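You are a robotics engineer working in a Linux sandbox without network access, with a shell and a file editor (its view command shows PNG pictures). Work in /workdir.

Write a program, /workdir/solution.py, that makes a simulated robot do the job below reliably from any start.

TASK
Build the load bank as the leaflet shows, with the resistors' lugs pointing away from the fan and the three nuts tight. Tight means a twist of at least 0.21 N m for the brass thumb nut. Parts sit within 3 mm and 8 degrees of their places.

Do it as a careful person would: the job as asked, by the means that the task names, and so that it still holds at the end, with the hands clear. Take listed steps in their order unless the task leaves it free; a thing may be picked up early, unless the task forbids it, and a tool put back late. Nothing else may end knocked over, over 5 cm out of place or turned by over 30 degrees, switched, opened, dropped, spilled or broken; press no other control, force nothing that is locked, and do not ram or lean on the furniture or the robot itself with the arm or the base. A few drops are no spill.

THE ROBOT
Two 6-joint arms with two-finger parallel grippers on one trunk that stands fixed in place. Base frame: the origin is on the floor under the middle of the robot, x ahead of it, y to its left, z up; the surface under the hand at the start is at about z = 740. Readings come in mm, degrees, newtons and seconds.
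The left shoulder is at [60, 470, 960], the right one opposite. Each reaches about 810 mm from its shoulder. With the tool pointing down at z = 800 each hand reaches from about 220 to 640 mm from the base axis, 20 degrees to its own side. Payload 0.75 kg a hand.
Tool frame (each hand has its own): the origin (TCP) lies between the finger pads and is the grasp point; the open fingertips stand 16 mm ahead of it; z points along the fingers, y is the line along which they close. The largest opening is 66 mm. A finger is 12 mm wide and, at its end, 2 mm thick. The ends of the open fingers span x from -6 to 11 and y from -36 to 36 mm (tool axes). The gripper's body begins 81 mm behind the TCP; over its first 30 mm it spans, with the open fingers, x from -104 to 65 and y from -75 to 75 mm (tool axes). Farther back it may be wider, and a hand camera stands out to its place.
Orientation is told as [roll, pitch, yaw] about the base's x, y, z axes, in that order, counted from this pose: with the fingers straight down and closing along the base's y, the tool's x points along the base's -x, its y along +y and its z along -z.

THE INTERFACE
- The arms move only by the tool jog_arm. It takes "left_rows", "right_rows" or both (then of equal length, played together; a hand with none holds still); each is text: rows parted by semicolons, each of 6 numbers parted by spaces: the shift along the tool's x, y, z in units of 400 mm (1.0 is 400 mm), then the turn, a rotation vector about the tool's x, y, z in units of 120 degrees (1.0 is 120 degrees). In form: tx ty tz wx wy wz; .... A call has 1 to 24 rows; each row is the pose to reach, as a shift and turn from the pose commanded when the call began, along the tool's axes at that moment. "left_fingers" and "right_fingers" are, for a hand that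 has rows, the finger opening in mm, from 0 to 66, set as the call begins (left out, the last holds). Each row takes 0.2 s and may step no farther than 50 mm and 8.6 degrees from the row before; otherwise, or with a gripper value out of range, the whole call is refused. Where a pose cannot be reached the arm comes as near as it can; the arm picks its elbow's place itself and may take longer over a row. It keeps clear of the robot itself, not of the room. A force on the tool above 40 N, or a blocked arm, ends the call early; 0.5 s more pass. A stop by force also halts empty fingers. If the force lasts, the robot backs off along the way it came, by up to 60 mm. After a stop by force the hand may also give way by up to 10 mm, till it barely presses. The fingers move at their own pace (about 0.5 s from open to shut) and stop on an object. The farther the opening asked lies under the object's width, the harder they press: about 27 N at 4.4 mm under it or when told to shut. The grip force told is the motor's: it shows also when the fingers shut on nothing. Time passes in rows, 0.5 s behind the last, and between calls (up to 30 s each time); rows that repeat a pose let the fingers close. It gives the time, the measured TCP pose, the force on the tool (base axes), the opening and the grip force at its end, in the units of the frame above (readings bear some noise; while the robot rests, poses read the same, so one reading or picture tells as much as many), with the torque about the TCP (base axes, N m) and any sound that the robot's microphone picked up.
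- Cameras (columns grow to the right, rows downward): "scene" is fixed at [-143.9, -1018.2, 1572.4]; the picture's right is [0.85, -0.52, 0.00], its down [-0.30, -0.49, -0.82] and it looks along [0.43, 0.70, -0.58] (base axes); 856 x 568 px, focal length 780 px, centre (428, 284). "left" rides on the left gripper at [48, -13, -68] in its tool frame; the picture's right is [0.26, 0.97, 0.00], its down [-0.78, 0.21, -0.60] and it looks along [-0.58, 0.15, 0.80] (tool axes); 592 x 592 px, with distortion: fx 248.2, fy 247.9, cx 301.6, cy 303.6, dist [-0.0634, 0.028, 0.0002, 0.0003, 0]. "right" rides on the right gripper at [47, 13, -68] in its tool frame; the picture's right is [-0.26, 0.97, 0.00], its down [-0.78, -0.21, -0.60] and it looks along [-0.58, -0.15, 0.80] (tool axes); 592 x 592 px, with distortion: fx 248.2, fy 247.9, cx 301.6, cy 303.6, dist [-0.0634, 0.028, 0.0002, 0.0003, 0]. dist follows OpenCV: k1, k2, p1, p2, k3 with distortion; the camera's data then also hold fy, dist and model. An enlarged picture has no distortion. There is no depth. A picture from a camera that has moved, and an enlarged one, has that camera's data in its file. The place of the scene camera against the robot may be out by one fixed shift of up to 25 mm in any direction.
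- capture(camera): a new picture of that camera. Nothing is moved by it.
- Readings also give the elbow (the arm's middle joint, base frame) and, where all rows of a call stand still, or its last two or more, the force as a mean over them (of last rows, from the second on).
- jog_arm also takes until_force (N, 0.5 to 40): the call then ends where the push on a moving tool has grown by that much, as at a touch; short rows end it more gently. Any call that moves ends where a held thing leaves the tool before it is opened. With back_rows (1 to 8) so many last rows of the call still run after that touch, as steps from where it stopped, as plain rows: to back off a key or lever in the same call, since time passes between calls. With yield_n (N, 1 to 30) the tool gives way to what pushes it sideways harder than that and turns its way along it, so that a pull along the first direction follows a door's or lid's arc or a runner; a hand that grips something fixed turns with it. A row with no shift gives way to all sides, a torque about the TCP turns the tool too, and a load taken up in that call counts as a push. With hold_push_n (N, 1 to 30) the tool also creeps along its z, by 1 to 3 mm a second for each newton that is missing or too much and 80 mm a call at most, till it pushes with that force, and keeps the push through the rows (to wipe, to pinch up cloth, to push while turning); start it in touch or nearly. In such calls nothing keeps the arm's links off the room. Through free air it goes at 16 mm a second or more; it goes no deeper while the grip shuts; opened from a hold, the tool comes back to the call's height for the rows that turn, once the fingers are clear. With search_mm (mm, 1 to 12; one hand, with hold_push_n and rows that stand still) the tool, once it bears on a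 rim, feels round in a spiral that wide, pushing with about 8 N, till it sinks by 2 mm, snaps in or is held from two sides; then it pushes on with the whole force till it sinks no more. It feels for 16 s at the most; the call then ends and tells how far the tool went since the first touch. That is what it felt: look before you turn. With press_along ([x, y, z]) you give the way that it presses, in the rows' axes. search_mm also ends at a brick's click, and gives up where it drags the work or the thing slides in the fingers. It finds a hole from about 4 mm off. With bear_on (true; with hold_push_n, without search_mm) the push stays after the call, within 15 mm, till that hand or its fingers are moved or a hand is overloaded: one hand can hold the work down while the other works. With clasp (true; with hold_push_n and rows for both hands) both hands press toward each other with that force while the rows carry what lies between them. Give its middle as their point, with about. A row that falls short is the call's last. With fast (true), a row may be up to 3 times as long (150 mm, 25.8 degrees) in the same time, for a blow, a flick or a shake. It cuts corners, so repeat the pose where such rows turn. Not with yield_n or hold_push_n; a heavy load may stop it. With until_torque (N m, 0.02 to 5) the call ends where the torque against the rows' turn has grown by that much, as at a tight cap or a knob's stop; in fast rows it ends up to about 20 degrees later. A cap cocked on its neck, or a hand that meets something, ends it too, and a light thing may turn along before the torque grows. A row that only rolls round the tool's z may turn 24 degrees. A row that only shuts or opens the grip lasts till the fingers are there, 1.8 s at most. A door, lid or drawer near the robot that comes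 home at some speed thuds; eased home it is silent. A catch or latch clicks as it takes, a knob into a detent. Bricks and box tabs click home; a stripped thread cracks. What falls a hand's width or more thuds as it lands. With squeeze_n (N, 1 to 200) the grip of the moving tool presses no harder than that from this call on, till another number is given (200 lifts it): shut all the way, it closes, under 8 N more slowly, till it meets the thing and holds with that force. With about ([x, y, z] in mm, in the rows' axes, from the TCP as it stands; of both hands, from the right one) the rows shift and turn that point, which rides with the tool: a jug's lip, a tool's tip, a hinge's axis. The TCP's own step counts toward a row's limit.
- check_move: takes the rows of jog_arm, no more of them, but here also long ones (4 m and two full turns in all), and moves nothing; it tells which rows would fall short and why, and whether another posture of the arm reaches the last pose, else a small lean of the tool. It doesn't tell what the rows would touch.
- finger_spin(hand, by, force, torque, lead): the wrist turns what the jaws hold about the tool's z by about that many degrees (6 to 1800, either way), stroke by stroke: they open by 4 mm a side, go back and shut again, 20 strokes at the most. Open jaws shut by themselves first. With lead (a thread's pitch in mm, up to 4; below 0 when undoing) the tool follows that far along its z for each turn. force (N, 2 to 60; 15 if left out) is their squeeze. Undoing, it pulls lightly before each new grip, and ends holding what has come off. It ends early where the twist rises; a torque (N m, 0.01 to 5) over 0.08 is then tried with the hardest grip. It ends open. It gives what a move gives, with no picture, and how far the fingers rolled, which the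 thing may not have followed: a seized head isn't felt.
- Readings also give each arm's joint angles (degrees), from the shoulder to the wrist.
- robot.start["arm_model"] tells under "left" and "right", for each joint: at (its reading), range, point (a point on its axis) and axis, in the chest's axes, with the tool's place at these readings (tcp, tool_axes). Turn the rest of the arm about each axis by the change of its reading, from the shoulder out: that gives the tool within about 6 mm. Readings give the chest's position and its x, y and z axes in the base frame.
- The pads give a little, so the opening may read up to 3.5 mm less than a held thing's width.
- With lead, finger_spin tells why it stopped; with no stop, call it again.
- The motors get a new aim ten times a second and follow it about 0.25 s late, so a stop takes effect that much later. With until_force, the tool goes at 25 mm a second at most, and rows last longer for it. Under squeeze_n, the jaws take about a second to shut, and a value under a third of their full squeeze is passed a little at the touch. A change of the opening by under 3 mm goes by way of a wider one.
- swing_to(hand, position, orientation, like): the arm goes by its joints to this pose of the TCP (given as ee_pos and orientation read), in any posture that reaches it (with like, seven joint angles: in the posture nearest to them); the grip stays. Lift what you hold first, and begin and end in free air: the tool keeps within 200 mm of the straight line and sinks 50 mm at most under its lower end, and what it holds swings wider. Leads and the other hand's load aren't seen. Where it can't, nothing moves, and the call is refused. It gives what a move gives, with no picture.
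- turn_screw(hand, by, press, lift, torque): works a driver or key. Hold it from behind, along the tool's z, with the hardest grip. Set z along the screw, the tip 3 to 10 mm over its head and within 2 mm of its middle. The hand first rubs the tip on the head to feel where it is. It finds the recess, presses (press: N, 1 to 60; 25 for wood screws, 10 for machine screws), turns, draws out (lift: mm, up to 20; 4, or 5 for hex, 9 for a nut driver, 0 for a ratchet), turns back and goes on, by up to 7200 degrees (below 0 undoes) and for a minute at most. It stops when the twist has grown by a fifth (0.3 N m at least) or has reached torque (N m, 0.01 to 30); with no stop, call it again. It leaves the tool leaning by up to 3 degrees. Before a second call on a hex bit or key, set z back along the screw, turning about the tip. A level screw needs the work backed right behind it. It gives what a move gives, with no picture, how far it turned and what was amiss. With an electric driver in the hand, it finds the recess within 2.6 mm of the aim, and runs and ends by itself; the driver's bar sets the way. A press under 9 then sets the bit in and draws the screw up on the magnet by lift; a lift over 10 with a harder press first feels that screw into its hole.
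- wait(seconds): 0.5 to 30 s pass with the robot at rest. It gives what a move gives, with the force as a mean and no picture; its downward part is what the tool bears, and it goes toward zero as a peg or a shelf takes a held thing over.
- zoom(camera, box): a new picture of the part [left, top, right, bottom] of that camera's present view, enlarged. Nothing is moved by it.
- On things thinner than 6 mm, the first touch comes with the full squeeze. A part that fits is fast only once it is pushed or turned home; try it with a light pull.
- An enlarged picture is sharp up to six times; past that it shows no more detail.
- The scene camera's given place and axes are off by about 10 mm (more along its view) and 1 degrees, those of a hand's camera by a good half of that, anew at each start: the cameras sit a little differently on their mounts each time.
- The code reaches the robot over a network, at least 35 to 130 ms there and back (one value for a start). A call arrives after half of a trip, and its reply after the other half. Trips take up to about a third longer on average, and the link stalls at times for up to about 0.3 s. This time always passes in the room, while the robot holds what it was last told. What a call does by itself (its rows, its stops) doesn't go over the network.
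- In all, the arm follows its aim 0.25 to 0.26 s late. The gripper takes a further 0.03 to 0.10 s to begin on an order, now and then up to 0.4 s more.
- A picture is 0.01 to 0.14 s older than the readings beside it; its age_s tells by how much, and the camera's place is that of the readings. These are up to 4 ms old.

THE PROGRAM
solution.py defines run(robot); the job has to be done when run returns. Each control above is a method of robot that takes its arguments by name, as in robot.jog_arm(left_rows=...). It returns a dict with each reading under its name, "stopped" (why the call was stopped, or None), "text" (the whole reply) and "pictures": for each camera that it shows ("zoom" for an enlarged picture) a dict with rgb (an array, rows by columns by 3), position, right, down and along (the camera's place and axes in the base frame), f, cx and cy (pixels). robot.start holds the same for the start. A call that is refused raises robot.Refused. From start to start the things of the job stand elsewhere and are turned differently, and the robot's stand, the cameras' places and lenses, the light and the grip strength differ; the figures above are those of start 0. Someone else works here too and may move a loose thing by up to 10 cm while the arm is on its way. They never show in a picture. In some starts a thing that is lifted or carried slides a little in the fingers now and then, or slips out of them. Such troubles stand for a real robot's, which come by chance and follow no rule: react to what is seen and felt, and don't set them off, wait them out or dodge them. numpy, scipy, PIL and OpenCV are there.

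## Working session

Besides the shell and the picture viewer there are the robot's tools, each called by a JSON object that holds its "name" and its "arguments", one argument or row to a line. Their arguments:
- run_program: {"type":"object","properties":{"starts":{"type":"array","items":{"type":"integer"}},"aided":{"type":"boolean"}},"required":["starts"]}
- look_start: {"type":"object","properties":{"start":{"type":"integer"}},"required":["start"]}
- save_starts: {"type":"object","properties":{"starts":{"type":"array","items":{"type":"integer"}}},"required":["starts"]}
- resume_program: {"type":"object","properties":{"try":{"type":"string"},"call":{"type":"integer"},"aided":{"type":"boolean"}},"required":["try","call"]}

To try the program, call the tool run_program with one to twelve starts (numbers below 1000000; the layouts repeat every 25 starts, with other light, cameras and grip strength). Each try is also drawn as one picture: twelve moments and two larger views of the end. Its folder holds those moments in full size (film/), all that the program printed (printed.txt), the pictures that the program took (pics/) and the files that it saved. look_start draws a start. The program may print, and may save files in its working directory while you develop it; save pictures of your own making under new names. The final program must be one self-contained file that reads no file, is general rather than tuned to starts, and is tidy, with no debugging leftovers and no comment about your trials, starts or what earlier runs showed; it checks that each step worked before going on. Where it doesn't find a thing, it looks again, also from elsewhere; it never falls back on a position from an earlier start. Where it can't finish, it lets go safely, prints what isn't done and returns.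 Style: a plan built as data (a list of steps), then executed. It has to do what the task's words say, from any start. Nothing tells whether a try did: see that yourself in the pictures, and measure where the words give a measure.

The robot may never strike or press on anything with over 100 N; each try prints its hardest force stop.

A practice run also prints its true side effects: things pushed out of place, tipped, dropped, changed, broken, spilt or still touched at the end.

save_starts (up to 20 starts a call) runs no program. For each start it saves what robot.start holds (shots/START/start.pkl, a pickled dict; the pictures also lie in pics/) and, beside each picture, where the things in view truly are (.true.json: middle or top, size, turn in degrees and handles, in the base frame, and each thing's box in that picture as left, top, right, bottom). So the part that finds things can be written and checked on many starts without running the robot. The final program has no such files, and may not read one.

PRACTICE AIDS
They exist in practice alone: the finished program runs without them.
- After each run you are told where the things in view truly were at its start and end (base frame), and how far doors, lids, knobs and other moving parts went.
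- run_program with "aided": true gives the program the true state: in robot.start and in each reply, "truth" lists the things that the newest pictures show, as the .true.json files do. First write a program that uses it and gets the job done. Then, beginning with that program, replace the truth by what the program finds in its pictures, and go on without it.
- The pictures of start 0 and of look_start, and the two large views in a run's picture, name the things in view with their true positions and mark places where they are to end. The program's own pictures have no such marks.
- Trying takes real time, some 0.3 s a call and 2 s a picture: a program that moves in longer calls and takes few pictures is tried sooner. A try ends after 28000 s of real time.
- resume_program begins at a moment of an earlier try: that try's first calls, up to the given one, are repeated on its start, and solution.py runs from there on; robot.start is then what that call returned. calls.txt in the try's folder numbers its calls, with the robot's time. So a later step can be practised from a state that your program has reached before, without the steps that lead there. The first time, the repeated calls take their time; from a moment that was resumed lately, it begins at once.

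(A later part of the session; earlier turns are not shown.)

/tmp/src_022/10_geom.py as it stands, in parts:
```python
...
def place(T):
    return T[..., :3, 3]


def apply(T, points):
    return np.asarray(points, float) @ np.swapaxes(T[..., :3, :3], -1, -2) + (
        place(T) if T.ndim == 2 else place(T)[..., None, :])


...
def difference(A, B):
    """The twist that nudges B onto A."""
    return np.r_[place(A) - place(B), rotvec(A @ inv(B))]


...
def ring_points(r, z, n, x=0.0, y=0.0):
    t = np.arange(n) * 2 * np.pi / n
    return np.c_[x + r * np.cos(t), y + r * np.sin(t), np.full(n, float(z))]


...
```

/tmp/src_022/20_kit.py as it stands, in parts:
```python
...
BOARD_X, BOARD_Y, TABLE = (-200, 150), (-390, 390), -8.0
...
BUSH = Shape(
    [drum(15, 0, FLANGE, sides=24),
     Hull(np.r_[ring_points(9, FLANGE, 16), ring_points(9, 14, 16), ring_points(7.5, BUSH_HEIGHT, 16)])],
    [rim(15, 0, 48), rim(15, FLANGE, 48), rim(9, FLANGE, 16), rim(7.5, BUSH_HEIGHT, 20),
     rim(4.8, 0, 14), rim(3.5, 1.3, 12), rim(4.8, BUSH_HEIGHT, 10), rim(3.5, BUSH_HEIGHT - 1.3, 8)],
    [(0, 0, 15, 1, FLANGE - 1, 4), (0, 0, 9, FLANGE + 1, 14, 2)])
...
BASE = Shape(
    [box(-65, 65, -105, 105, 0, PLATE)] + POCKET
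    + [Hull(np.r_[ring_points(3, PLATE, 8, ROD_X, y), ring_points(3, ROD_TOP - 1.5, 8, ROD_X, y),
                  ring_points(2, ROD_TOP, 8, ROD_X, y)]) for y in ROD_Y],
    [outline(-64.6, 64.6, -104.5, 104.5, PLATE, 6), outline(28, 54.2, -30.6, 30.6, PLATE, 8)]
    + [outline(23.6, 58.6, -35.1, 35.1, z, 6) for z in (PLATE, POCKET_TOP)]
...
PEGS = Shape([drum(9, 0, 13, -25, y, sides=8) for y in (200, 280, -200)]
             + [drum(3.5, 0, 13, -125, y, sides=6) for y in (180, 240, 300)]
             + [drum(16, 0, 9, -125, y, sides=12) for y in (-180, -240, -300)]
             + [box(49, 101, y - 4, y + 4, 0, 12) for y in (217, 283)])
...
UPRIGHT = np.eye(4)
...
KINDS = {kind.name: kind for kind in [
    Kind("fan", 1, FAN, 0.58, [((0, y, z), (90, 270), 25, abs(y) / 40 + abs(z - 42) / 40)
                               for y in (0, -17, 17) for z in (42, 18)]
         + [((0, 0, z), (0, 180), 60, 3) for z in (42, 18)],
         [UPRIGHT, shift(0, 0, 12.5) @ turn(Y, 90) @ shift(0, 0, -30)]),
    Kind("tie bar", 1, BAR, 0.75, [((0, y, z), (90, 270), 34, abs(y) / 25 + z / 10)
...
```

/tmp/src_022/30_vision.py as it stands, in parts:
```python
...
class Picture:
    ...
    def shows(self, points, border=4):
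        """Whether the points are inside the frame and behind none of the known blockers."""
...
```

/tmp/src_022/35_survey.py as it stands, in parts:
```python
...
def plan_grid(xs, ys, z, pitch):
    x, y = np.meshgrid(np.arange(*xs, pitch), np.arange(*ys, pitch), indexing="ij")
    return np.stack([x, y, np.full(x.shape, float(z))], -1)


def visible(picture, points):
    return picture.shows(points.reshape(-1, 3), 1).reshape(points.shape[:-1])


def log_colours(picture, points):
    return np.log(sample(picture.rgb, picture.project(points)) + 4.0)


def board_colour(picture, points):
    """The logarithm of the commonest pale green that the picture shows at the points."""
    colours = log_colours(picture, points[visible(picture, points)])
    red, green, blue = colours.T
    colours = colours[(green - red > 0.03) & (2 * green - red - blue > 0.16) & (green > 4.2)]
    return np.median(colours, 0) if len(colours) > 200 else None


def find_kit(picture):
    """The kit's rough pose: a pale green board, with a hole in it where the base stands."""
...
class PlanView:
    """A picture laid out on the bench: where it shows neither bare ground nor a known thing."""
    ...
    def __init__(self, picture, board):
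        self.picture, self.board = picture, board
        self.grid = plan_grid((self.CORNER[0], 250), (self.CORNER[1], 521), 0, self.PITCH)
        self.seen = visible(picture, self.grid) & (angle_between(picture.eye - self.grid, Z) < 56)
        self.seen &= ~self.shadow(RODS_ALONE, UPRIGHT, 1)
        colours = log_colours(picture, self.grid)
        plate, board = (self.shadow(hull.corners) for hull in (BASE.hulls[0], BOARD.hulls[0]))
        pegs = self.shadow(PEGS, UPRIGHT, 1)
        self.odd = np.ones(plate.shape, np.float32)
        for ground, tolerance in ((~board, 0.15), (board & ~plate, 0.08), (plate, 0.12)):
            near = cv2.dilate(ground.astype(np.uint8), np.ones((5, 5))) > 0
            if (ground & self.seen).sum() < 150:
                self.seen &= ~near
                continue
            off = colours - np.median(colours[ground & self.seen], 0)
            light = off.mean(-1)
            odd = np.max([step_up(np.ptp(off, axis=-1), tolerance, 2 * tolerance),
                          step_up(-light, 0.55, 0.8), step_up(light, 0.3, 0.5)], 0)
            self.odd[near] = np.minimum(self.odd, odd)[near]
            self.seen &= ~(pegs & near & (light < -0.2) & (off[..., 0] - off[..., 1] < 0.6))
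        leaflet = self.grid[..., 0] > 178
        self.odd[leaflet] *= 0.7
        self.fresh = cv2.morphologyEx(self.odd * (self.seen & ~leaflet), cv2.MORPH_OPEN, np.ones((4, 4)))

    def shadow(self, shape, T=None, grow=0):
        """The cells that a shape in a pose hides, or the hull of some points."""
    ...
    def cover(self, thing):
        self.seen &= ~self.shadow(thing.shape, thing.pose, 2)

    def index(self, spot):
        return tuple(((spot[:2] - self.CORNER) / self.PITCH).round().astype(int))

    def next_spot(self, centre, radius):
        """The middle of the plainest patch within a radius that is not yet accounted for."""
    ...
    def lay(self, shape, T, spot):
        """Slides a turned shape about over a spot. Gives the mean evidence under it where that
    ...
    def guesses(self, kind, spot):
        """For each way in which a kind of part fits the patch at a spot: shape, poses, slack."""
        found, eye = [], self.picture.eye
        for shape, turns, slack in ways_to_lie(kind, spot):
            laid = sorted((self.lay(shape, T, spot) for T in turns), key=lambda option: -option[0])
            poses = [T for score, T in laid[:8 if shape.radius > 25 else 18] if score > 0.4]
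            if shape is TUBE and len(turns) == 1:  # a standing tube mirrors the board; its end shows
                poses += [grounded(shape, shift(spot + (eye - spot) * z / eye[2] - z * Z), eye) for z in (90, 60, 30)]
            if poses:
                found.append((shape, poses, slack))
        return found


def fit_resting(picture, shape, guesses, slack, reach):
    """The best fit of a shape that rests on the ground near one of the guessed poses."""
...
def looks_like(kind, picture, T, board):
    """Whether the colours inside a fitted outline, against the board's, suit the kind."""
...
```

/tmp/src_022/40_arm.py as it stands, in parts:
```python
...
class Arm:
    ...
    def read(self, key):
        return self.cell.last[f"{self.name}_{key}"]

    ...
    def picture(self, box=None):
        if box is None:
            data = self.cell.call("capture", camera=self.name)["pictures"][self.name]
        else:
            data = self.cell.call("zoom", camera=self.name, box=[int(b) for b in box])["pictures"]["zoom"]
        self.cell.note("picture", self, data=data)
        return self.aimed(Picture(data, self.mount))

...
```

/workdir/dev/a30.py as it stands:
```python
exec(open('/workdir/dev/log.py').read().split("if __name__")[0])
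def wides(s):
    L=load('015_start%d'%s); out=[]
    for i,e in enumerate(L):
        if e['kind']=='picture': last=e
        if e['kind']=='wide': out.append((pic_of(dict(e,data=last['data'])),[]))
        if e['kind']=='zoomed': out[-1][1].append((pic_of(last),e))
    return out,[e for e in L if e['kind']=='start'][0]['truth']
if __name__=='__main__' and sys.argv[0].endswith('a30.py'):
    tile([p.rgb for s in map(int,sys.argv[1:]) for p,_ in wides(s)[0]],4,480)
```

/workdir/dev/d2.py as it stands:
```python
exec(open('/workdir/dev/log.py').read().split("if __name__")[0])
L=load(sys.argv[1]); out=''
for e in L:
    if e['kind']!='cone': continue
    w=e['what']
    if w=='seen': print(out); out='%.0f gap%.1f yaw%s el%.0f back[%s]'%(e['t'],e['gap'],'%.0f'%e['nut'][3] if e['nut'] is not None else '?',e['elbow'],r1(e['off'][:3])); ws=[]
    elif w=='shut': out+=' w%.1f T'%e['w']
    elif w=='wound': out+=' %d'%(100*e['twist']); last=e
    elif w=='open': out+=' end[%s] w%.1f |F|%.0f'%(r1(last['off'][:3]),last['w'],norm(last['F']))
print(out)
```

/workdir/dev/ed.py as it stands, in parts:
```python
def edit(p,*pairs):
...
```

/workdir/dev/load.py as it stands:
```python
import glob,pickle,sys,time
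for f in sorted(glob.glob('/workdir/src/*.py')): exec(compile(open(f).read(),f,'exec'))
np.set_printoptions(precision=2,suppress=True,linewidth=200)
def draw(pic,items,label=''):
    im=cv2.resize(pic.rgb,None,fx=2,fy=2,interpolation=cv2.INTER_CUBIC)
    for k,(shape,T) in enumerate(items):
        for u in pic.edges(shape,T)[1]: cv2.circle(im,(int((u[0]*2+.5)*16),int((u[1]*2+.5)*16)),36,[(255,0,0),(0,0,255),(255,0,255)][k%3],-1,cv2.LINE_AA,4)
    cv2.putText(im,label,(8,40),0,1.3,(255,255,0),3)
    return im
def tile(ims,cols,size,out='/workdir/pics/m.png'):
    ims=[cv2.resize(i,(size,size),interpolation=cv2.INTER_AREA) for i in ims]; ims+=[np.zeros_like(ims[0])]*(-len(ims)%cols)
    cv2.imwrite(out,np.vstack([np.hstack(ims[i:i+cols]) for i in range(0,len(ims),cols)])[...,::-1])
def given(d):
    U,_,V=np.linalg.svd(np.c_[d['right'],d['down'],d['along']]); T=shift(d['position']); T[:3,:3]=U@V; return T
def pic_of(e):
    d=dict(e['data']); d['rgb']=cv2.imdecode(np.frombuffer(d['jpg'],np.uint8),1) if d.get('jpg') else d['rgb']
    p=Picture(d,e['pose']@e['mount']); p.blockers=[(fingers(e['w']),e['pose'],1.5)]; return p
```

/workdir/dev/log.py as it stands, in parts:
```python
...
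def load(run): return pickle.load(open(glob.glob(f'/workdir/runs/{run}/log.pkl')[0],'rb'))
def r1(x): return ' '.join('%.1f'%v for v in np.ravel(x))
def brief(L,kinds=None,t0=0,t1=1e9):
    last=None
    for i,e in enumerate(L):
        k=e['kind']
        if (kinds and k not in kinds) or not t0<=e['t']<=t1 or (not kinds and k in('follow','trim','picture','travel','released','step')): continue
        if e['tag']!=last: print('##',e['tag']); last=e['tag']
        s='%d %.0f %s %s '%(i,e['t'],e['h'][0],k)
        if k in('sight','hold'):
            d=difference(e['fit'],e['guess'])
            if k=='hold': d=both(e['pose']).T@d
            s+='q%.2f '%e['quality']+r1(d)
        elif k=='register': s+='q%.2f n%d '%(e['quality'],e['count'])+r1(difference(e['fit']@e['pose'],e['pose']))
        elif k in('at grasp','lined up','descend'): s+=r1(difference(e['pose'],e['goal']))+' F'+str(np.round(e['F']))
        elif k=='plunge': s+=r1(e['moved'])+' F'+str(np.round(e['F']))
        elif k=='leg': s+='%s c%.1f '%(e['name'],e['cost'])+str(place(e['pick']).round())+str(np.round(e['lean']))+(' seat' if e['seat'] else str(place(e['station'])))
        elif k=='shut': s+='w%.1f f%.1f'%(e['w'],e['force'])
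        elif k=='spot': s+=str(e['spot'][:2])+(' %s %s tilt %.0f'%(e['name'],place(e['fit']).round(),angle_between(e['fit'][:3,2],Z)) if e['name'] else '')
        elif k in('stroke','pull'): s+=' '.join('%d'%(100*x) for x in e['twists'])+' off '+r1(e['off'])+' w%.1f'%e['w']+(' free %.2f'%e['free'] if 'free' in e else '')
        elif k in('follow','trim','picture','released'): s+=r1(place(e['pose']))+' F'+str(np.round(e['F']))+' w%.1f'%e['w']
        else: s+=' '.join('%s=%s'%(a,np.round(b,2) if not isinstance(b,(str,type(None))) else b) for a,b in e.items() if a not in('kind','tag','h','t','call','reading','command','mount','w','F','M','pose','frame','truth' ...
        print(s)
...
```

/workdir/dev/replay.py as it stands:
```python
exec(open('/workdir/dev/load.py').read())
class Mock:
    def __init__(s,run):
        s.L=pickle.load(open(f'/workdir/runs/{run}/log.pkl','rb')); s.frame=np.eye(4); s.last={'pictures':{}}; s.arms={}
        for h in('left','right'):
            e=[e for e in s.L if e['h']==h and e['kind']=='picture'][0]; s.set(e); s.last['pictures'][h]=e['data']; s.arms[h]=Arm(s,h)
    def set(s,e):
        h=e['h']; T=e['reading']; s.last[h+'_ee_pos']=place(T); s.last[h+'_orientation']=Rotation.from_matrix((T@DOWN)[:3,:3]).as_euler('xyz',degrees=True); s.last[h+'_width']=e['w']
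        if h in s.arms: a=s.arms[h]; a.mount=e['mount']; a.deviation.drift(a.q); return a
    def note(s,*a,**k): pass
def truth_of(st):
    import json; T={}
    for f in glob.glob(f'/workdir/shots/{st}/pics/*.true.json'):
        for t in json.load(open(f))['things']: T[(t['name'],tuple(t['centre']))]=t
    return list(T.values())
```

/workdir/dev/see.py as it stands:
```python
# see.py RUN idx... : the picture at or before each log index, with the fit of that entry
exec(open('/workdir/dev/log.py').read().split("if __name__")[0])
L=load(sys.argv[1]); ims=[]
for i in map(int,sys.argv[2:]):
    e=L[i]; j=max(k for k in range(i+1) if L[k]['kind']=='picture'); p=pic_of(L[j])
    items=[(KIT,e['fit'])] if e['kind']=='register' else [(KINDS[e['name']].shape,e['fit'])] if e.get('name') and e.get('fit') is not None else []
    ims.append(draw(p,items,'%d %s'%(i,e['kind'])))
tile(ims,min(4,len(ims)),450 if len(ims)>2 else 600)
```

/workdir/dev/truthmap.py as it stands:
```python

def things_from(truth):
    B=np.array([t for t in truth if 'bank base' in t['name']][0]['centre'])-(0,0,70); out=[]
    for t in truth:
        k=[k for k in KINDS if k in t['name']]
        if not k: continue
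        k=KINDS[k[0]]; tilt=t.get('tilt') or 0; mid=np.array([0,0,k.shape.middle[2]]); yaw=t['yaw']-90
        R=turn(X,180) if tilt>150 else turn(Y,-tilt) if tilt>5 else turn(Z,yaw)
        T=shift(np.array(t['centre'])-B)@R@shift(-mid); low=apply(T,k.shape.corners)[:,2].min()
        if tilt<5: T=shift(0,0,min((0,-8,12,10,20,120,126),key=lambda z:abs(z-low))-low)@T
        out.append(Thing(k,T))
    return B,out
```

```bash
cd /workdir; rm -rf runs/024*/pics; python3 dev/d2.py 024_start27; python3 dev/log.py 022_start32 "spot,sight,leg,wrong way up" 0 125 | cut -c1-130 | grep -n -i "bush\|^##" | head -30; python3 dev/log.py 022_start32 "spot,sight,leg,wrong way up" 510 760 | cut -c1-130 | head -70
```

```text
875 gap-0.2 yaw-107 el73 back[0.7 -0.0 2.0] w27.0 T -11 -4 -10 -4 -10 -15 -5 -6 -1 0 end[-1.8 0.6 0.3] w26.5 |F|18
892 gap-0.1 yaw161 el74 back[-1.2 0.1 0.2] w27.0 T -4 -2 6 16 4 -12 15 8 0 11 end[0.0 0.4 1.0] w26.5 |F|17
909 gap-0.0 yaw134 el74 back[-0.9 -0.3 0.2] w27.2 T 17 13 -5 11 3 -5 5 6 3 8 end[0.2 -0.1 1.0] w26.5 |F|17
926 gap-0.1 yaw133 el74 back[-0.1 0.6 0.1] w26.8 T 2 19 -4 0 7 -3 4 13 1 9 end[0.9 0.2 1.2] w26.4 |F|15
943 gap-0.1 yaw132 el74 back[-0.3 0.6 0.8]
1:## 
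6:33 35 l spot [-211.5  277.5] bush [-209.  276.   -3.] tilt 20
26:111 90 r spot [-116.5 -297.5] bush [-124. -299.   17.] tilt 180
27:113 90 r spot [-114. -235.] bush [-124. -239.   17.] tilt 180
32:135 103 r spot [ 16. 190.] bush [  7. 184.   0.] tilt 0
38:## fan in its pocket
## black resistor on the right rod
672 518 r sight q0.75 0.6 0.5 -0.1 -0.1 0.0 -0.6
## upper bush on the left rod
675 518 r leg bush c1.5 [-125. -241.   17.][23. 23.] seat
681 524 r sight q0.98 0.8 1.6 2.5 2.1 0.7 0.0
687 527 r sight q1.00 -0.9 -0.4 2.3 0.1 -0.1 0.0
733 561 r sight q0.89 0.4 -0.1 -1.6 0.0 0.0 -0.0
## upper bush on the middle rod
736 561 r leg bush c1.2 [-124. -302.   17.][15. 15.] seat
742 566 r sight q0.97 -0.4 3.3 2.5 -1.7 -0.1 0.0
748 572 r sight q0.98 -0.4 -0.4 2.8 0.0 -0.0 -0.0
791 603 r sight q0.92 0.3 0.5 -0.3 0.1 -0.4 -0.0
## upper bush on the right rod
815 621 r spot [-124. -180.]
821 624 r sight q0.81 0.1 -0.0 1.5 0.3 -0.1 -0.0
823 624 r spot [-206.5 -285. ]
829 628 r spot [-189.  -287.5] nut [-198. -290.    0.] tilt 0
839 635 r spot [-129. -185.]
873 660 r spot [-121.5 -187.5]
881 667 l spot [-221.5   75. ]
901 681 r spot [-49.  -87.5]
909 689 l spot [-49.   87.5]
911 689 l spot [76. 25.]
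931 703 r spot [-126.5 -192.5]
933 703 r spot [-211.5   -7.5]
959 724 r spot [76.   2.5]
961 724 r spot [-229.  -30.]
987 749 r spot [-76.5  27.5]
```

```bash
cd /workdir && python3 dev/see.py 022_start32 815 839 873 931 && python3 dev/log.py 022_start32 "spot" 0 125 | cut -c1-130 | grep -- "-1[12].*-1[789]"; ls dev | tr '\n' ' '; cat dev/a33.py | head -40
```

```text
a10.py a11.py a12.py a13.py a14.py a15.py a16.py a17.py a18.py a19.py a2.py a20.py a21.py a22.py a23.py a24.py a25.py a26.py a27.py a28.py a29.py a3.py a30.py a31.py a32.py a33.py a34.py a35.py a4.py a5.py a6.py a7.py a8.py a9.py b1.py b2.py b3.py b4.py b5.py b6.py b7.py b8.py b9.py base.py c1.py c2.py c3.py c4.py c5.py c6.py c7.py d1.py d2.py det.py dims.py e1.py e10.py e11.py e12.py e13.py e14.py e2.py e20.py e21.py e3.py e4.py e5.py e6.py e7.py e8.py e9.py ed.py lib0.py load.py log.py logs.py mkstate.py mont.py mounts.pkl replay.py see.py state.py trims.py truthmap.py vis0.py x_common.py exec(open('/workdir/dev/a30.py').read().split("\nif __name__")[0])
exec(open('/workdir/dev/truthmap.py').read())
res=[]
for s in map(int,sys.argv[1:]):
    W,truth=wides(s); _,true=things_from(truth); things=[]; tries=0; t0=time.time(); log=[]
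    for k,(p,zs) in enumerate(W):
        v=PlanView(p); pres=[(t.kind.name[:3],v.presence(t)) for t in things]; log+=[(n,round(float(x),2)) for n,x in pres if x is not None and x<.7]
        for t in things: v.cover(t)
        while (x:=v.next_spot()) is not None:
            tries+=1
            z=min(zs,key=lambda z:norm(z[0].project(x[None])[0]-z[0].size/2))[0]
            if not z.shows(x[None],20)[0]: continue
            z.blockers=z.blockers[:1]+[(t.shape,t.pose,2) for t in things]+[(RODS_ALONE,UPRIGHT,.7)]
            t=identify(v,z,x)
            if t:
                things.append(t); v.cover(t); t.red=[]
                if t.shape is RESISTOR: t.pose,t.margin=find_lugs(z,t.pose)
        for t in things:
            if t.shape is RESISTOR: r,w=tube_redness(p,t.pose); t.red.append((round(float(r-(v.board[0]-v.board[1])),2),round(float(w),2)))
    out=[]
    for t in true:
        m=min([x for x in things if x.kind is t.kind],key=lambda x:norm(x.middle-t.middle),default=None)
        if m is None or norm(m.middle-t.middle)>14: out.append('MISS %s %s'%(t.kind.name,t.middle.round())); continue
        things.remove(m); a=angle_between(m.pose[:3,2],t.pose[:3,2])
        if t.shape is RESISTOR: out.append('\n   %s lug %.0f m%.2f %s'%([x['name'][:5] for x in truth if 'resistor' in x['name']][[x for x in true if x.shape is RESISTOR].index(t)],wrap(heading(m.pose[:3,0])-heading(t.pose[:3,0])),m.margin,[r for r in m.red if r[1]]))
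        elif a>8: out.append('%s tilt %.0f vs %.0f'%(t.kind.name,lean_of(m.pose@DOWN),lean_of(t.pose@DOWN)))
    print(s,'tries',tries,'%.0fs'%(time.time()-t0),' '.join(out),'FALSE' if things else '',[(t.kind.name,t.middle.round()) for t in things],log)
```

View /workdir/pics/m.png

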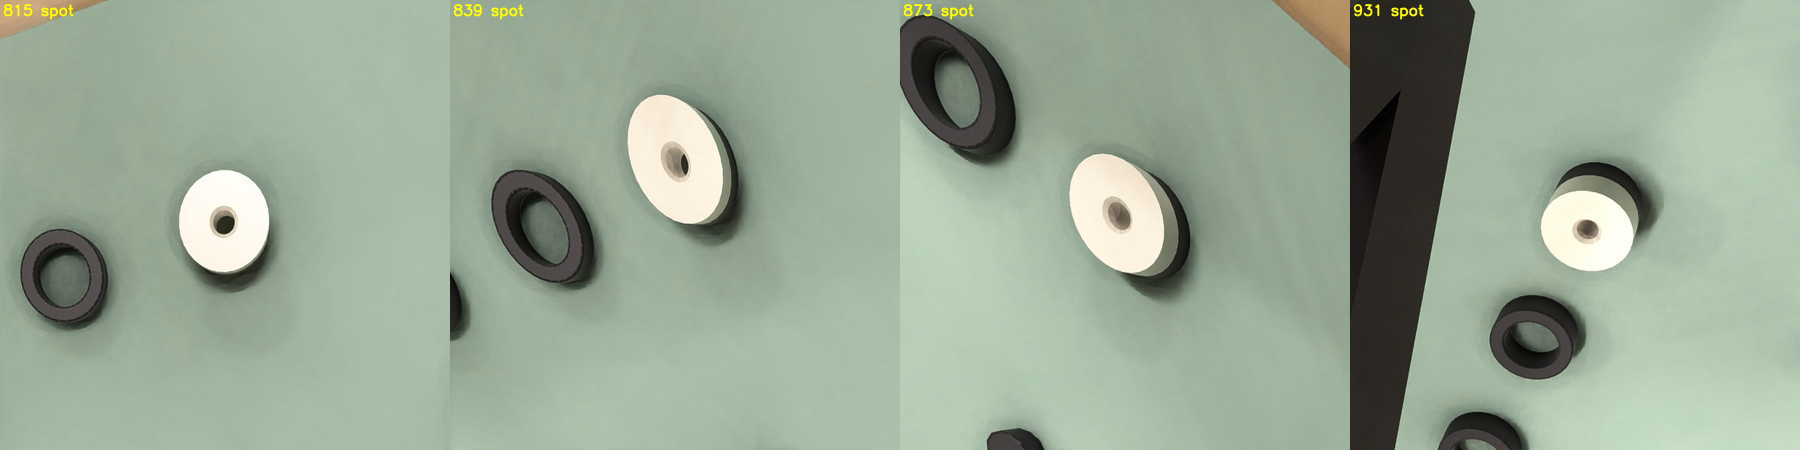

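```bash
cd /workdir && cat > dev/d3.py <<'EOF'
# d3.py RUN idx...: replay identify at logged spots
exec(open('/workdir/dev/log.py').read().split("if __name__")[0])
def replay(L,i):
    j=max(k for k in range(i) if L[k]['kind']=='picture'); close=pic_of(L[j])
    r=max(k for k in range(i) if L[k]['kind']=='register'); w=max(k for k in range(r) if L[k]['kind']=='picture'); wide=pic_of(L[w]); wide.pose=L[j]['pose']@L[j]['mount']
    board=board_colour(wide,plan_grid(BOARD_X,BOARD_Y,0,4)); return PlanView(wide,board),close,L[i]['spot']
def colour_stats(kind,picture,T,board):
    points=apply(T,0.8*kind.shape.points+0.2*kind.shape.middle); seen=picture.shows(points)
    if seen.sum()<5: return None
    c=log_colours(picture,points[seen])-board; w=c[:,0]-c[:,2]
    return np.array([seen.mean(),np.median(c.mean(1)),np.percentile(w,70),np.percentile(w,85),np.median(c[:,0]-c[:,1]),np.percentile(c[:,1]-c[:,2],70),np.percentile(c.mean(1),70)])
if sys.argv[0].endswith('d3.py'):
    L=load(sys.argv[1])
    for i in map(int,sys.argv[2:]):
        view,close,spot=replay(L,i); print(i,spot,view.board)
        for kind in (KINDS['bush'],KINDS['nut']):
            for shape,poses,slack in view.guesses(kind,spot):
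                fit=fit_resting(close,shape,poses,slack,12); print('  ',kind.name,slack,'q%.2f n%d'%(fit.quality,fit.count),place(fit.pose).round(),colour_stats(kind,close,fit.pose,view.board),looks_like(kind,close,fit.pose,view.board))
EOF
python3 dev/d3.py 022_start32 815 839 931 111 113
```

```text
815 [-124. -180.    0.] [5.08 5.19 5.08]
839 [-129. -185.    0.] [5.14 5.25 5.13]
931 [-126.5 -192.5    0. ] [5.23 5.34 5.22]
111 [-116.5 -297.5    0. ] [5.19 5.3  5.18]
   bush 1.5 q0.62 n81 [-124. -299.    7.] [ 1.    0.19  0.16  0.17  0.18 -0.01  0.2 ] True
   bush 1.5 q1.00 n105 [-124. -299.   19.] [ 1.    0.18  0.16  0.18  0.18 -0.01  0.2 ] True
   bush 12 q0.29 n35 [-123. -300.   17.] [ 1.    0.17  0.16  0.16  0.18 -0.01  0.19] True
   nut 1.5 q0.63 n78 [-127. -299.   10.] [ 1.    0.18  0.16  0.17  0.18 -0.01  0.2 ] False
   nut 1.5 q0.44 n60 [-126. -299.   16.] [ 1.    0.18  0.16  0.17  0.18 -0.01  0.2 ] False
   nut 12 q0.37 n54 [-124. -300.   15.] [ 1.    0.2   0.16  0.16  0.17 -0.02  0.21] False
113 [-114. -235.    0.] [5.19 5.3  5.18]
   bush 12 q0.29 n35 [-125. -237.   19.] [ 1.    0.19  0.15  0.15  0.18 -0.02  0.2 ] True
   nut 1.5 q0.57 n60 [-125. -240.    5.] [ 1.    0.19  0.15  0.16  0.18 -0.02  0.2 ] False
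   nut 1.5 q0.43 n52 [-126. -240.   16.] [ 1.    0.19  0.15  0.17  0.17 -0.02  0.2 ] False
   nut 12 q0.29 n33 [-136. -247.   12.] [ 1.    0.19  0.15  0.15  0.17 -0.02  0.2 ] False
```

```bash
cd /workdir && cat > dev/d4.py <<'EOF'
exec(open('/workdir/dev/d3.py').read())
L=load(sys.argv[1]); ims=[]
for i in map(int,sys.argv[2:]):
    view,close,spot=replay(L,i); a,b=view.index(spot); sl=np.s_[max(a-24,0):a+24,b-24:b+24]
    c=log_colours(view.picture,view.grid); rgb=(np.exp(c)-4).clip(0,255).astype(np.uint8)
    ims+=[np.ascontiguousarray(rgb[sl]),np.dstack([view.odd[sl]*255]*2+[(~view.seen[sl])*255]).astype(np.uint8)]
    print(i,[round(float(view.lay(BUSH,T,spot)[0]),2) for T in KINDS['bush'].rests[:2]],rgb[a,b+2],rgb[a+3,b],rgb[a-2,b-2],np.exp(view.board)-4)
tile(ims,4,300)
EOF
python3 dev/d4.py 022_start32 815 839 931 113
```

```text
815 [0.3, 0.27] [250 246 235] [249 243 232] [201 194 177] [157. 176. 156.]
839 [0.28, 0.26] [251 250 231] [254 246 230] [254 245 226] [167. 186. 165.]
931 [0.28, 0.26] [249 235 216] [248 244 225] [253 240 217] [182. 205. 181.]
113 [0.37, 0.34] [254 241 219] [254 241 219] [166 154 135] [175. 197. 174.]
```

View /workdir/pics/m.png

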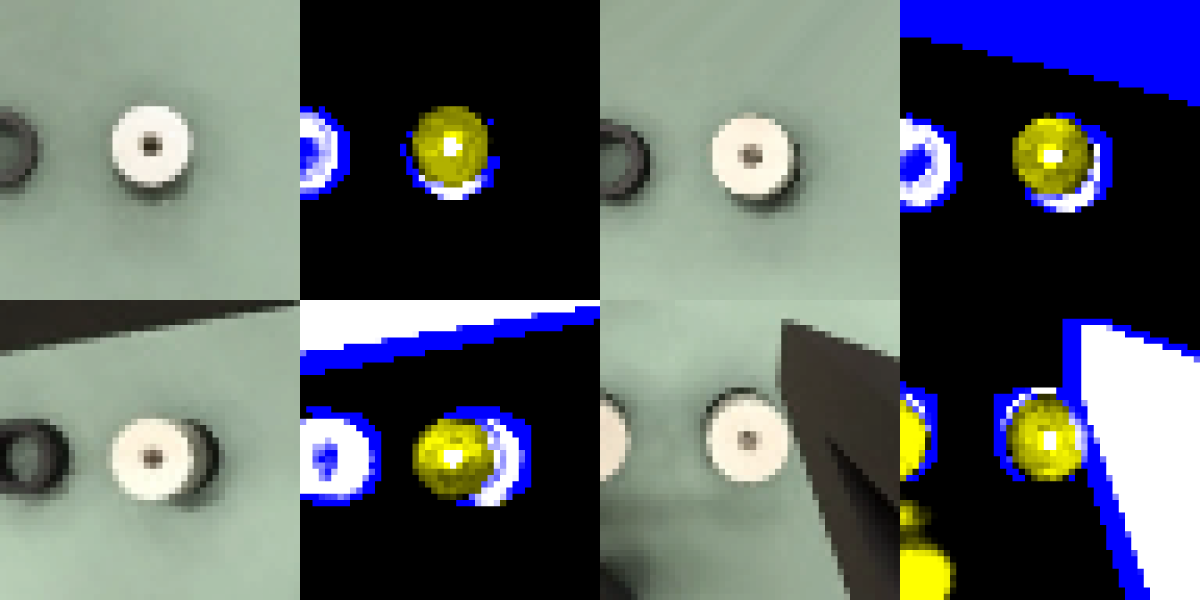

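```bash
cd /workdir && cat dev/truthmap.py; cat > dev/d5.py <<'EOF'
# evidence for truly present loose things in the survey pictures; spurious spots
exec(open('/workdir/dev/log.py').read().split("if __name__")[0]); exec(open('/workdir/dev/truthmap.py').read())
import os
if not os.path.exists('/tmp/surv.pkl'):
    D=[]
    for f in sorted(glob.glob('runs/022_*/log.pkl')+glob.glob('runs/019_*/log.pkl')):
        L=pickle.load(open(f,'rb')); n=next(i for i,e in enumerate(L) if e['kind']=='step'); st=int(f.split('start')[1].split('/')[0])
        for i in range(n):
            if L[i]['kind']=='register' and L[i]['quality']>.62 and L[i-1]['kind']=='picture' and L[i]['t']>27:
                e=dict(L[i-1]); e['pose']=L[i]['fit']@e['pose'] if 0 else L[i+1]['pose'] if L[i+1]['kind'] in('picture',) else None
                if e['pose'] is not None: D.append((st,e))
    pickle.dump(D,open('/tmp/surv.pkl','wb'))
D=pickle.load(open('/tmp/surv.pkl','rb')); res={}
for st,e in D:
    p=pic_of(e); _,true=things_from(truth_of(st%25)); g=plan_grid(BOARD_X,BOARD_Y,0,5); med=np.median(log_colours(p,g[visible(p,g)]),0)
    v=PlanView(p,board_colour(p,g)); r=res.setdefault(st,dict(green=[],bush=[],nut=[],false=0,n=0)); r['green'].append([med[1]-med[0],2*med[1]-med[0]-med[2],med[1]]); r['n']+=1
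    for t in true:
        if t.kind.name in('bush','nut'):
            top=v.shadow(t.corners); others=np.any([v.shadow(o.corners) for o in true if o is not t],0)
            if top.sum()>30 and (top&v.seen&~others).sum()>.7*top.sum():
                spot=v.grid[top].mean(0); r[t.kind.name].append(v.lay(t.shape,t.pose,spot)[0])
    for t in true: v.cover(t)
    while v.next_spot(np.zeros(3),600) is not None: r['false']+=1
for st,r in res.items():
    g=np.array(r['green']); print(st,'n',r['n'],'G-R %.2f 2G %.2f G %.2f..%.2f'%(g[:,0].min(),g[:,1].min(),g[:,2].min(),g[:,2].max()),'bush',np.sort(r['bush'])[:3],'%.2f'%np.median(r['bush']),'nut',np.sort(r['nut'])[:2],'false',r['false'])
EOF
python3 dev/d5.py
```

```text
def things_from(truth):
    B=np.array([t for t in truth if 'bank base' in t['name']][0]['centre'])-(0,0,70); out=[]
    for t in truth:
        k=[k for k in KINDS if k in t['name']]
        if not k: continue
        k=KINDS[k[0]]; tilt=t.get('tilt') or 0; mid=np.array([0,0,k.shape.middle[2]]); yaw=t['yaw']-90
        R=turn(X,180) if tilt>150 else turn(Y,-tilt) if tilt>5 else turn(Z,yaw)
        T=shift(np.array(t['centre'])-B)@R@shift(-mid); low=apply(T,k.shape.corners)[:,2].min()
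        if tilt<5: T=shift(0,0,min((0,-8,12,10,20,120,126),key=lambda z:abs(z-low))-low)@T
        out.append(Thing(k,T))
    return B,outTraceback (most recent call last):
  File "/workdir/dev/d5.py", line 15, in <module>
    p=pic_of(e); _,true=things_from(truth_of(st%25)); g=plan_grid(BOARD_X,BOARD_Y,0,5); med=np.median(log_colours(p,g[visible(p,g)]),0)
                                    ^^^^^^^^
NameError: name 'truth_of' is not defined
```

```bash
cd /workdir && grep -n "def truth_of" -A4 dev/*.py | head; sed -i "s#^import os#import os,json\ndef truth_of(s): return json.load(open(glob.glob(f'/workdir/shots/{s}/**/*scene*.true.json',recursive=True)[0]))#" dev/d5.py; ls shots shots/0 shots/0/pics 2>/dev/null | tr '\n' ' '; python3 dev/d5.py
```

```text
dev/replay.py:11:def truth_of(st):
dev/replay.py-12-    import json; T={}
dev/replay.py-13-    for f in glob.glob(f'/workdir/shots/{st}/pics/*.true.json'):
dev/replay.py-14-        for t in json.load(open(f))['things']: T[(t['name'],tuple(t['centre']))]=t
dev/replay.py-15-    return list(T.values())
shots: 0 1 10 11 12 2 25 26 3 4 5 50 6 7 8 9  shots/0: pics start.pkl  shots/0/pics: 000_left.json 000_left.png 000_left.true.json 000_right.json 000_right.png 000_right.true.json 000_scene.json 000_scene.png 000_scene.true.json Traceback (most recent call last):
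  File "/workdir/dev/d5.py", line 16, in <module>
    p=pic_of(e); _,true=things_from(truth_of(st%25)); g=plan_grid(BOARD_X,BOARD_Y,0,5); med=np.median(log_colours(p,g[visible(p,g)]),0)
                        ~~~~~~~~~~~^^^^^^^^^^^^^^^^^
  File "<string>", line 3, in things_from
TypeError: string indices must be integers, not 'str'
```

```bash
cd /workdir && python3 - <<'EOF'
s=open('dev/d5.py').read().split('\n'); r=open('dev/replay.py').read().split('\n')[10:15]
s=[l for l in s if not l.startswith('def truth_of')]; i=[k for k,l in enumerate(s) if l.startswith('import os')][0]
open('dev/d5.py','w').write('\n'.join(s[:i+1]+r+s[i+1:]))
EOF
python3 dev/d5.py
```

```text
0 n 4 G-R 0.07 2G 0.15 G 5.09..5.20 bush [0.31 0.37 0.39] 0.53 nut [0.6  0.74] false 0
1 n 5 G-R 0.04 2G 0.15 G 5.08..5.27 bush [0.21 0.3  0.46] 0.56 nut [0.8  0.92] false 4
10 n 5 G-R 0.10 2G 0.17 G 5.02..5.26 bush [0.27 0.28 0.28] 0.59 nut [0.7  0.73] false 5
11 n 4 G-R 0.16 2G 0.16 G 5.11..5.30 bush [0.41 0.53 0.58] 0.68 nut [0.44 0.82] false 7
12 n 3 G-R 0.11 2G 0.20 G 5.08..5.17 bush [0.4  0.45 0.53] 0.59 nut [0.84 0.88] false 2
2 n 4 G-R 0.11 2G 0.19 G 4.93..5.18 bush [0.48 0.49 0.63] 0.72 nut [0.81 0.82] false 0
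3 n 5 G-R 0.14 2G 0.18 G 5.15..5.34 bush [0.55 0.55 0.62] 0.67 nut [0.86 0.86] false 1
4 n 4 G-R 0.15 2G 0.18 G 5.10..5.28 bush [0.45 0.54 0.56] 0.63 nut [0.77 0.81] false 2
6 n 5 G-R 0.10 2G 0.18 G 5.14..5.33 bush [0.4  0.43 0.47] 0.63 nut [0.66 0.67] false 0
7 n 4 G-R 0.13 2G 0.12 G 4.98..5.09 bush [0.43 0.53 0.6 ] 0.68 nut [0.86 0.94] false 1
8 n 4 G-R 0.11 2G 0.19 G 5.12..5.40 bush [0.2  0.27 0.43] 0.59 nut [0.77 0.9 ] false 1
9 n 4 G-R 0.09 2G 0.25 G 5.02..5.11 bush [0.47 0.51 0.57] 0.66 nut [0.84 0.87] false 1
26 n 5 G-R 0.10 2G 0.18 G 5.22..5.38 bush [0.24 0.28 0.3 ] 0.52 nut [0.75 0.77] false 0
27 n 4 G-R 0.15 2G 0.19 G 5.14..5.23 bush [0.55 0.57 0.57] 0.68 nut [0.74 0.81] false 1
28 n 6 G-R 0.14 2G 0.18 G 5.06..5.18 bush [0.51 0.56 0.6 ] 0.64 nut [0.86 0.87] false 1
29 n 6 G-R 0.13 2G 0.17 G 5.01..5.15 bush [0.03 0.49 0.55] 0.64 nut [0.73 0.84] false 2
30 n 5 G-R 0.08 2G 0.17 G 5.15..5.23 bush [0.15 0.15 0.16] 0.48 nut [0.6  0.73] false 2
31 n 4 G-R 0.06 2G 0.11 G 5.14..5.21 bush [-0.1   0.18  0.31] 0.40 nut [0.63 0.76] false 0
32 n 12 G-R 0.06 2G 0.16 G 5.09..5.28 bush [-0.04 -0.04 -0.02] 0.09 nut [0.53 0.61] false 4
33 n 4 G-R 0.16 2G 0.14 G 5.19..5.35 bush [0.35 0.4  0.48] 0.59 nut [0.75 0.9 ] false 2
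34 n 4 G-R 0.13 2G 0.19 G 5.19..5.32 bush [0.38 0.49 0.51] 0.64 nut [0.81 0.86] false 1
35 n 4 G-R 0.13 2G 0.19 G 5.17..5.27 bush [0.31 0.33 0.37] 0.66 nut [0.85 0.86] false 2
36 n 4 G-R -0.01 2G 0.14 G 5.06..5.21 bush [-0.26  0.13  0.26] 0.51 nut [0.08 0.64] false 7
37 n 5 G-R 0.06 2G 0.13 G 5.03..5.23 bush [-0.09 -0.07 -0.07] 0.38 nut [0.73 0.73] false 5
```

```bash
cd /workdir && cat > dev/d6.py <<'EOF'
exec(open('/workdir/dev/d5.py').read().split("D=pickle.load")[0]); D=pickle.load(open('/tmp/surv.pkl','rb')); res={}
for st,e in D:
    p=pic_of(e); _,true=things_from(truth_of(st%25)); p.blockers+=[(t.shape,t.pose,3) for t in true]+[(BASE,UPRIGHT,3),(PEGS,UPRIGHT,3)]
    r=res.setdefault((st,e['h'][0]),dict(board=[],table=[],bush=[]))
    g=plan_grid(BOARD_X,BOARD_Y,0,5); r['board'].append(log_colours(p,g[visible(p,g)]))
    g=np.r_[plan_grid((-230,150),(400,520),-8,5).reshape(-1,3),plan_grid((-230,150),(-520,-400),-8,5).reshape(-1,3),plan_grid((-228,-205),(-400,400),-8,5).reshape(-1,3)]; r['table'].append(log_colours(p,g[visible(p,g)]))
    p.blockers=p.blockers[:1]
    g=np.concatenate([ring_points(10,17,12,-125,y) for y in(-180,-240,-300)]); r['bush'].append(log_colours(p,g[visible(p,g)]))
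for k,r in res.items():
    s='%3d%s '%k
    for n in r:
        c=np.concatenate(r[n])
        if len(c)>10:
            m=np.median(c,0); s+=' %s G%.2f GR%5.2f GB%5.2f'%(n,m[1],m[1]-m[0],m[1]-m[2])
            if n=='board': d=c-m; s+=' ptp95 %.2f L97 %.2f'%(np.percentile(np.ptp(d,axis=1),95),np.percentile(d.mean(1),97))
    if k[1]=='r' or k[0]>25: print(s)
EOF
python3 dev/d6.py
```

```text
  0r  board G5.13 GR 0.11 GB 0.09 ptp95 0.04 L97 0.12 table G5.16 GR-0.21 GB 0.31 bush G5.44 GR-0.04 GB 0.05
  1r  board G5.28 GR 0.16 GB 0.11 ptp95 0.03 L97 0.12 table G5.27 GR-0.17 GB 0.32 bush G5.55 GR 0.00 GB 0.05
 10r  board G5.21 GR 0.12 GB 0.09 ptp95 0.04 L97 0.16 table G5.19 GR-0.20 GB 0.30 bush G5.54 GR-0.01 GB 0.02
 11r  board G5.16 GR 0.18 GB 0.00 ptp95 0.04 L97 0.11 table G5.14 GR-0.14 GB 0.21 bush G5.39 GR-0.00 GB-0.01
 12r  board G5.12 GR 0.17 GB 0.08 ptp95 0.03 L97 0.11 table G5.12 GR-0.15 GB 0.31 bush G5.34 GR-0.00 GB 0.07
  2r  board G5.02 GR 0.14 GB 0.10 ptp95 0.04 L97 0.12 table G4.96 GR-0.18 GB 0.33 bush G5.33 GR-0.03 GB 0.07
  3r  board G5.22 GR 0.16 GB 0.05 ptp95 0.03 L97 0.10 table G5.18 GR-0.17 GB 0.25 bush G5.54 GR-0.00 GB 0.02
  4r  board G5.27 GR 0.20 GB 0.02 ptp95 0.03 L97 0.12 table G5.32 GR-0.12 GB 0.24 bush G5.54 GR 0.02 GB 0.00
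  6r  board G5.25 GR 0.15 GB 0.07 ptp95 0.03 L97 0.18 table G5.30 GR-0.16 GB 0.27 bush G5.51 GR-0.02 GB 0.00
  7r  board G5.01 GR 0.17 GB 0.03 ptp95 0.04 L97 0.10 table G5.02 GR-0.16 GB 0.26 bush G5.36 GR-0.00 GB 0.01
  8r  board G5.40 GR 0.17 GB 0.07 ptp95 0.03 L97 0.12 table G5.42 GR-0.13 GB 0.27 bush G5.55 GR 0.00 GB 0.00
  9r  board G5.06 GR 0.11 GB 0.17 ptp95 0.04 L97 0.09 table G5.09 GR-0.22 GB 0.42 bush G5.36 GR-0.06 GB 0.15
 26l  board G5.30 GR 0.13 GB 0.08 ptp95 0.04 L97 0.13 table G5.21 GR-0.19 GB 0.31
 26r  board G5.27 GR 0.13 GB 0.09 ptp95 0.03 L97 0.11 table G5.28 GR-0.18 GB 0.29 bush G5.54 GR-0.01 GB 0.02
 27l  board G5.19 GR 0.18 GB 0.05 ptp95 0.03 L97 0.14 table G5.09 GR-0.15 GB 0.30 bush G5.55 GR 0.00 GB 0.00
 27r  board G5.20 GR 0.16 GB 0.06 ptp95 0.03 L97 0.10 table G5.16 GR-0.16 GB 0.27 bush G5.52 GR-0.01 GB 0.03
 28l  board G5.14 GR 0.15 GB 0.05 ptp95 0.04 L97 0.10 table G5.06 GR-0.17 GB 0.29
 28r  board G5.12 GR 0.15 GB 0.04 ptp95 0.04 L97 0.10 table G5.10 GR-0.17 GB 0.26 bush G5.44 GR-0.02 GB 0.02
 29l  board G5.11 GR 0.19 GB 0.05 ptp95 0.04 L97 0.14 table G4.98 GR-0.15 GB 0.29
 29r  board G5.07 GR 0.19 GB 0.04 ptp95 0.04 L97 0.10 table G5.09 GR-0.14 GB 0.25 bush G5.35 GR 0.00 GB 0.01
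 30l  board G5.23 GR 0.13 GB 0.08 ptp95 0.04 L97 0.11 table G5.11 GR-0.20 GB 0.32
 30r  board G5.20 GR 0.10 GB 0.12 ptp95 0.03 L97 0.12 table G5.24 GR-0.22 GB 0.34 bush G5.49 GR-0.06 GB 0.10
 31l  board G5.24 GR 0.14 GB 0.08 ptp95 0.04 L97 0.12 table G5.12 GR-0.19 GB 0.34
 31r  board G5.18 GR 0.13 GB 0.03 ptp95 0.03 L97 0.11 table G5.21 GR-0.18 GB 0.24 bush G5.47 GR-0.01 GB-0.00
 32l  board G5.23 GR 0.13 GB 0.10 ptp95 0.04 L97 0.15 table G5.13 GR-0.20 GB 0.34
 32r  board G5.26 GR 0.11 GB 0.12 ptp95 0.03 L97 0.11 table G5.26 GR-0.21 GB 0.34 bush G5.55 GR 0.00 GB 0.05
 33l  board G5.21 GR 0.19 GB 0.00 ptp95 0.03 L97 0.10 table G5.13 GR-0.15 GB 0.23
 33r  board G5.31 GR 0.21 GB-0.00 ptp95 0.04 L97 0.14 table G5.34 GR-0.10 GB 0.19 bush G5.55 GR 0.00 GB 0.00
 34l  board G5.32 GR 0.16 GB 0.06 ptp95 0.04 L97 0.12 table G5.18 GR-0.17 GB 0.30
 34r  board G5.24 GR 0.14 GB 0.08 ptp95 0.03 L97 0.12 table G5.26 GR-0.17 GB 0.29 bush G5.50 GR-0.02 GB 0.05
 35l  board G5.26 GR 0.16 GB 0.07 ptp95 0.03 L97 0.10 table G5.15 GR-0.17 GB 0.30 bush G5.56 GR 0.00 GB 0.01
 35r  board G5.21 GR 0.16 GB 0.06 ptp95 0.03 L97 0.13 table G5.16 GR-0.16 GB 0.28 bush G5.54 GR 0.00 GB 0.02
 36l  board G5.11 GR 0.02 GB 0.16 ptp95 0.04 L97 0.20 table G5.02 GR-0.30 GB 0.41
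 36r  board G5.21 GR 0.12 GB 0.12 ptp95 0.03 L97 0.09 table G5.20 GR-0.19 GB 0.34 bush G5.48 GR-0.04 GB 0.09
 37l  board G5.06 GR 0.09 GB 0.09 ptp95 0.05 L97 0.10 table G4.98 GR-0.24 GB 0.34
 37r  board G5.20 GR 0.09 GB 0.07 ptp95 0.03 L97 0.15 table G5.19 GR-0.23 GB 0.27 bush G5.50 GR-0.05 GB 0.04
```

```bash
cd /workdir && python3 - <<'EOF'
exec(open('/workdir/dev/ed.py').read())
edit('35_survey.py',
("colours[(green - red > 0.03) & (2 * green - red - blue > 0.16) & (green > 4.2)]","colours[(red - blue < 0.24) & (2 * green - red - blue > 0.11) & (green > 4.2)]"),
("(board & ~plate, 0.08)","(board & ~plate, 0.055)"),
("else 18] if score > 0.4]","else 18] if score > 0.4 - 0.2 * (shape is BUSH)]"))
EOF
python3 dev/d5.py | cut -c1-150 | awk '{$4="";$5="";$6="";$7="";$8="";$9="";print}'; cat > dev/d7.py <<'EOF'
# find_kit on the wake pictures
exec(open('/workdir/dev/log.py').read().split("if __name__")[0])
for f in sorted(glob.glob('runs/022_*/log.pkl')+glob.glob('runs/019_*/log.pkl')):
    L=pickle.load(open(f,'rb')); out=f[5:-8]
    for h in('right','left'):
        i=next(i for i,e in enumerate(L) if e['kind']=='register' and e['h']==h); e=L[i-1]; p=pic_of(e); T=find_kit(p)
        out+=' | '+('None' if T is None else r1(difference(T,L[i]['frame'])[[0,1,5]]))+' q%.2f t%.0f'%(L[i]['quality'],L[i]['t'])
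    print(out)
EOF
python3 dev/d7.py
```

```text
0 n 4       bush [0.59 0.6 0.67] 0.75 nut [0.68 0.74] false 0
1 n 5       bush [0.58 0.67 0.68] 0.77 nut [0.8 0.92] false 5
10 n 5       bush [0.63 0.7 0.74] 0.76 nut [0.71 0.95] false 5
11 n 4       bush [0.55 0.69 0.72] 0.78 nut [0.45 0.83] false 7
12 n 3       bush [0.63 0.69 0.7 ] 0.75 nut [0.85 0.91] false 2
2 n 4       bush [0.61 0.66 0.74] 0.78 nut [0.82 0.82] false 0
3 n 5       bush [0.69 0.7 0.7 ] 0.76 nut [0.86 0.89] false 1
4 n 4       bush [0.64 0.68 0.71] 0.75 nut [0.78 0.82] false 2
6 n 5       bush [0.69 0.71 0.73] 0.79 nut [0.66 0.67] false 0
7 n 4       bush [0.67 0.71 0.73] 0.76 nut [0.88 0.95] false 1
8 n 4       bush [0.6 0.64 0.64] 0.75 nut [0.8 0.92] false 1
9 n 4       bush [0.67 0.69 0.71] 0.80 nut [0.84 0.87] false 1
26 n 5       bush [0.67 0.7 0.71] 0.75 nut [0.75 0.77] false 0
27 n 4       bush [0.73 0.74 0.75] 0.76 nut [0.75 0.82] false 1
28 n 6       bush [0.69 0.69 0.72] 0.79 nut [0.9 0.9] false 1
29 n 6       bush [0.63 0.66 0.68] 0.75 nut [0.74 0.84] false 3
30 n 5       bush [0.52 0.61 0.65] 0.76 nut [0.77 0.87] false 2
31 n 4       bush [0.52 0.59 0.66] 0.74 nut [0.63 0.76] false 0
32 n 12       bush [0.51 0.53 0.54] 0.69 nut [0.56 0.75] false 4
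33 n 4       bush [0.52 0.56 0.65] 0.70 nut [0.78 0.94] false 2
34 n 4       bush [0.64 0.66 0.69] 0.77 nut [0.83 0.86] false 1
35 n 4       bush [0.63 0.65 0.69] 0.79 nut [0.88 0.89] false 2
36 n 4       bush [0.04 0.52 0.63] 0.76 nut [0.4 0.69] false 7
37 n 5       bush [0.25 0.33 0.36] 0.71 nut [0.92 0.92] false 6
019_start0 | 0.0 5.0 -0.0 q0.87 t15 | 0.0 0.0 0.0 q0.88 t30
019_start1 | 0.0 0.0 0.0 q0.84 t14 | 0.0 0.0 0.0 q0.86 t29
019_start10 | 0.0 0.0 -0.0 q0.85 t14 | 0.0 0.0 0.0 q0.86 t30
019_start11 | 0.0 0.0 0.0 q0.84 t14 | 0.0 0.0 0.0 q0.86 t29
019_start12 | 0.0 0.0 0.0 q0.89 t14 | 0.0 0.0 0.0 q0.85 t29
019_start2 | 0.0 0.0 -0.0 q0.87 t14 | 0.0 0.0 0.0 q0.86 t28
019_start3 | 0.0 -5.0 3.0 q0.90 t15 | 0.0 0.0 0.0 q0.86 t29
019_start4 | 0.0 0.0 0.0 q0.86 t14 | 0.0 0.0 0.0 q0.88 t30
019_start6 | 0.0 0.0 0.0 q0.86 t15 | 0.0 0.0 0.0 q0.85 t31
019_start7 | 0.0 0.0 0.0 q0.88 t14 | 0.0 0.0 0.0 q0.85 t28
019_start8 | 0.0 0.0 0.0 q0.88 t15 | 0.0 0.0 0.0 q0.85 t30
019_start9 | 0.0 0.0 0.0 q0.84 t15 | 0.0 0.0 0.0 q0.84 t29
022_start26 | 0.0 0.0 0.0 q0.87 t14 | 0.0 0.0 0.0 q0.86 t29
022_start27 | 0.0 0.0 -0.0 q0.87 t14 | 0.0 0.0 0.0 q0.86 t29
022_start28 | 0.0 -5.0 3.0 q0.84 t16 | 0.0 0.0 0.0 q0.86 t31
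022_start29 | 0.0 0.0 0.0 q0.87 t15 | 0.0 0.0 0.0 q0.86 t30
022_start30 | 0.0 0.0 0.0 q0.87 t15 | 0.0 0.0 0.0 q0.82 t29
022_start31 | 0.0 0.0 0.0 q0.89 t14 | 0.0 0.0 0.0 q0.86 t29
022_start32 | 0.0 0.0 0.0 q0.94 t14 | 0.0 0.0 0.0 q0.87 t28
022_start33 | 0.0 0.0 0.0 q0.90 t14 | 0.0 0.0 0.0 q0.85 t29
022_start34 | 0.0 5.0 0.0 q0.88 t14 | 0.0 5.0 0.0 q0.85 t29
022_start35 | 0.0 0.0 -0.0 q0.84 t14 | 0.0 0.0 0.0 q0.84 t29
022_start36 | 0.0 0.0 0.0 q0.90 t15 | 0.0 0.0 0.0 q0.86 t30
022_start37 | -5.0 0.0 0.0 q0.93 t14 | 0.0 -5.0 0.0 q0.86 t29
```

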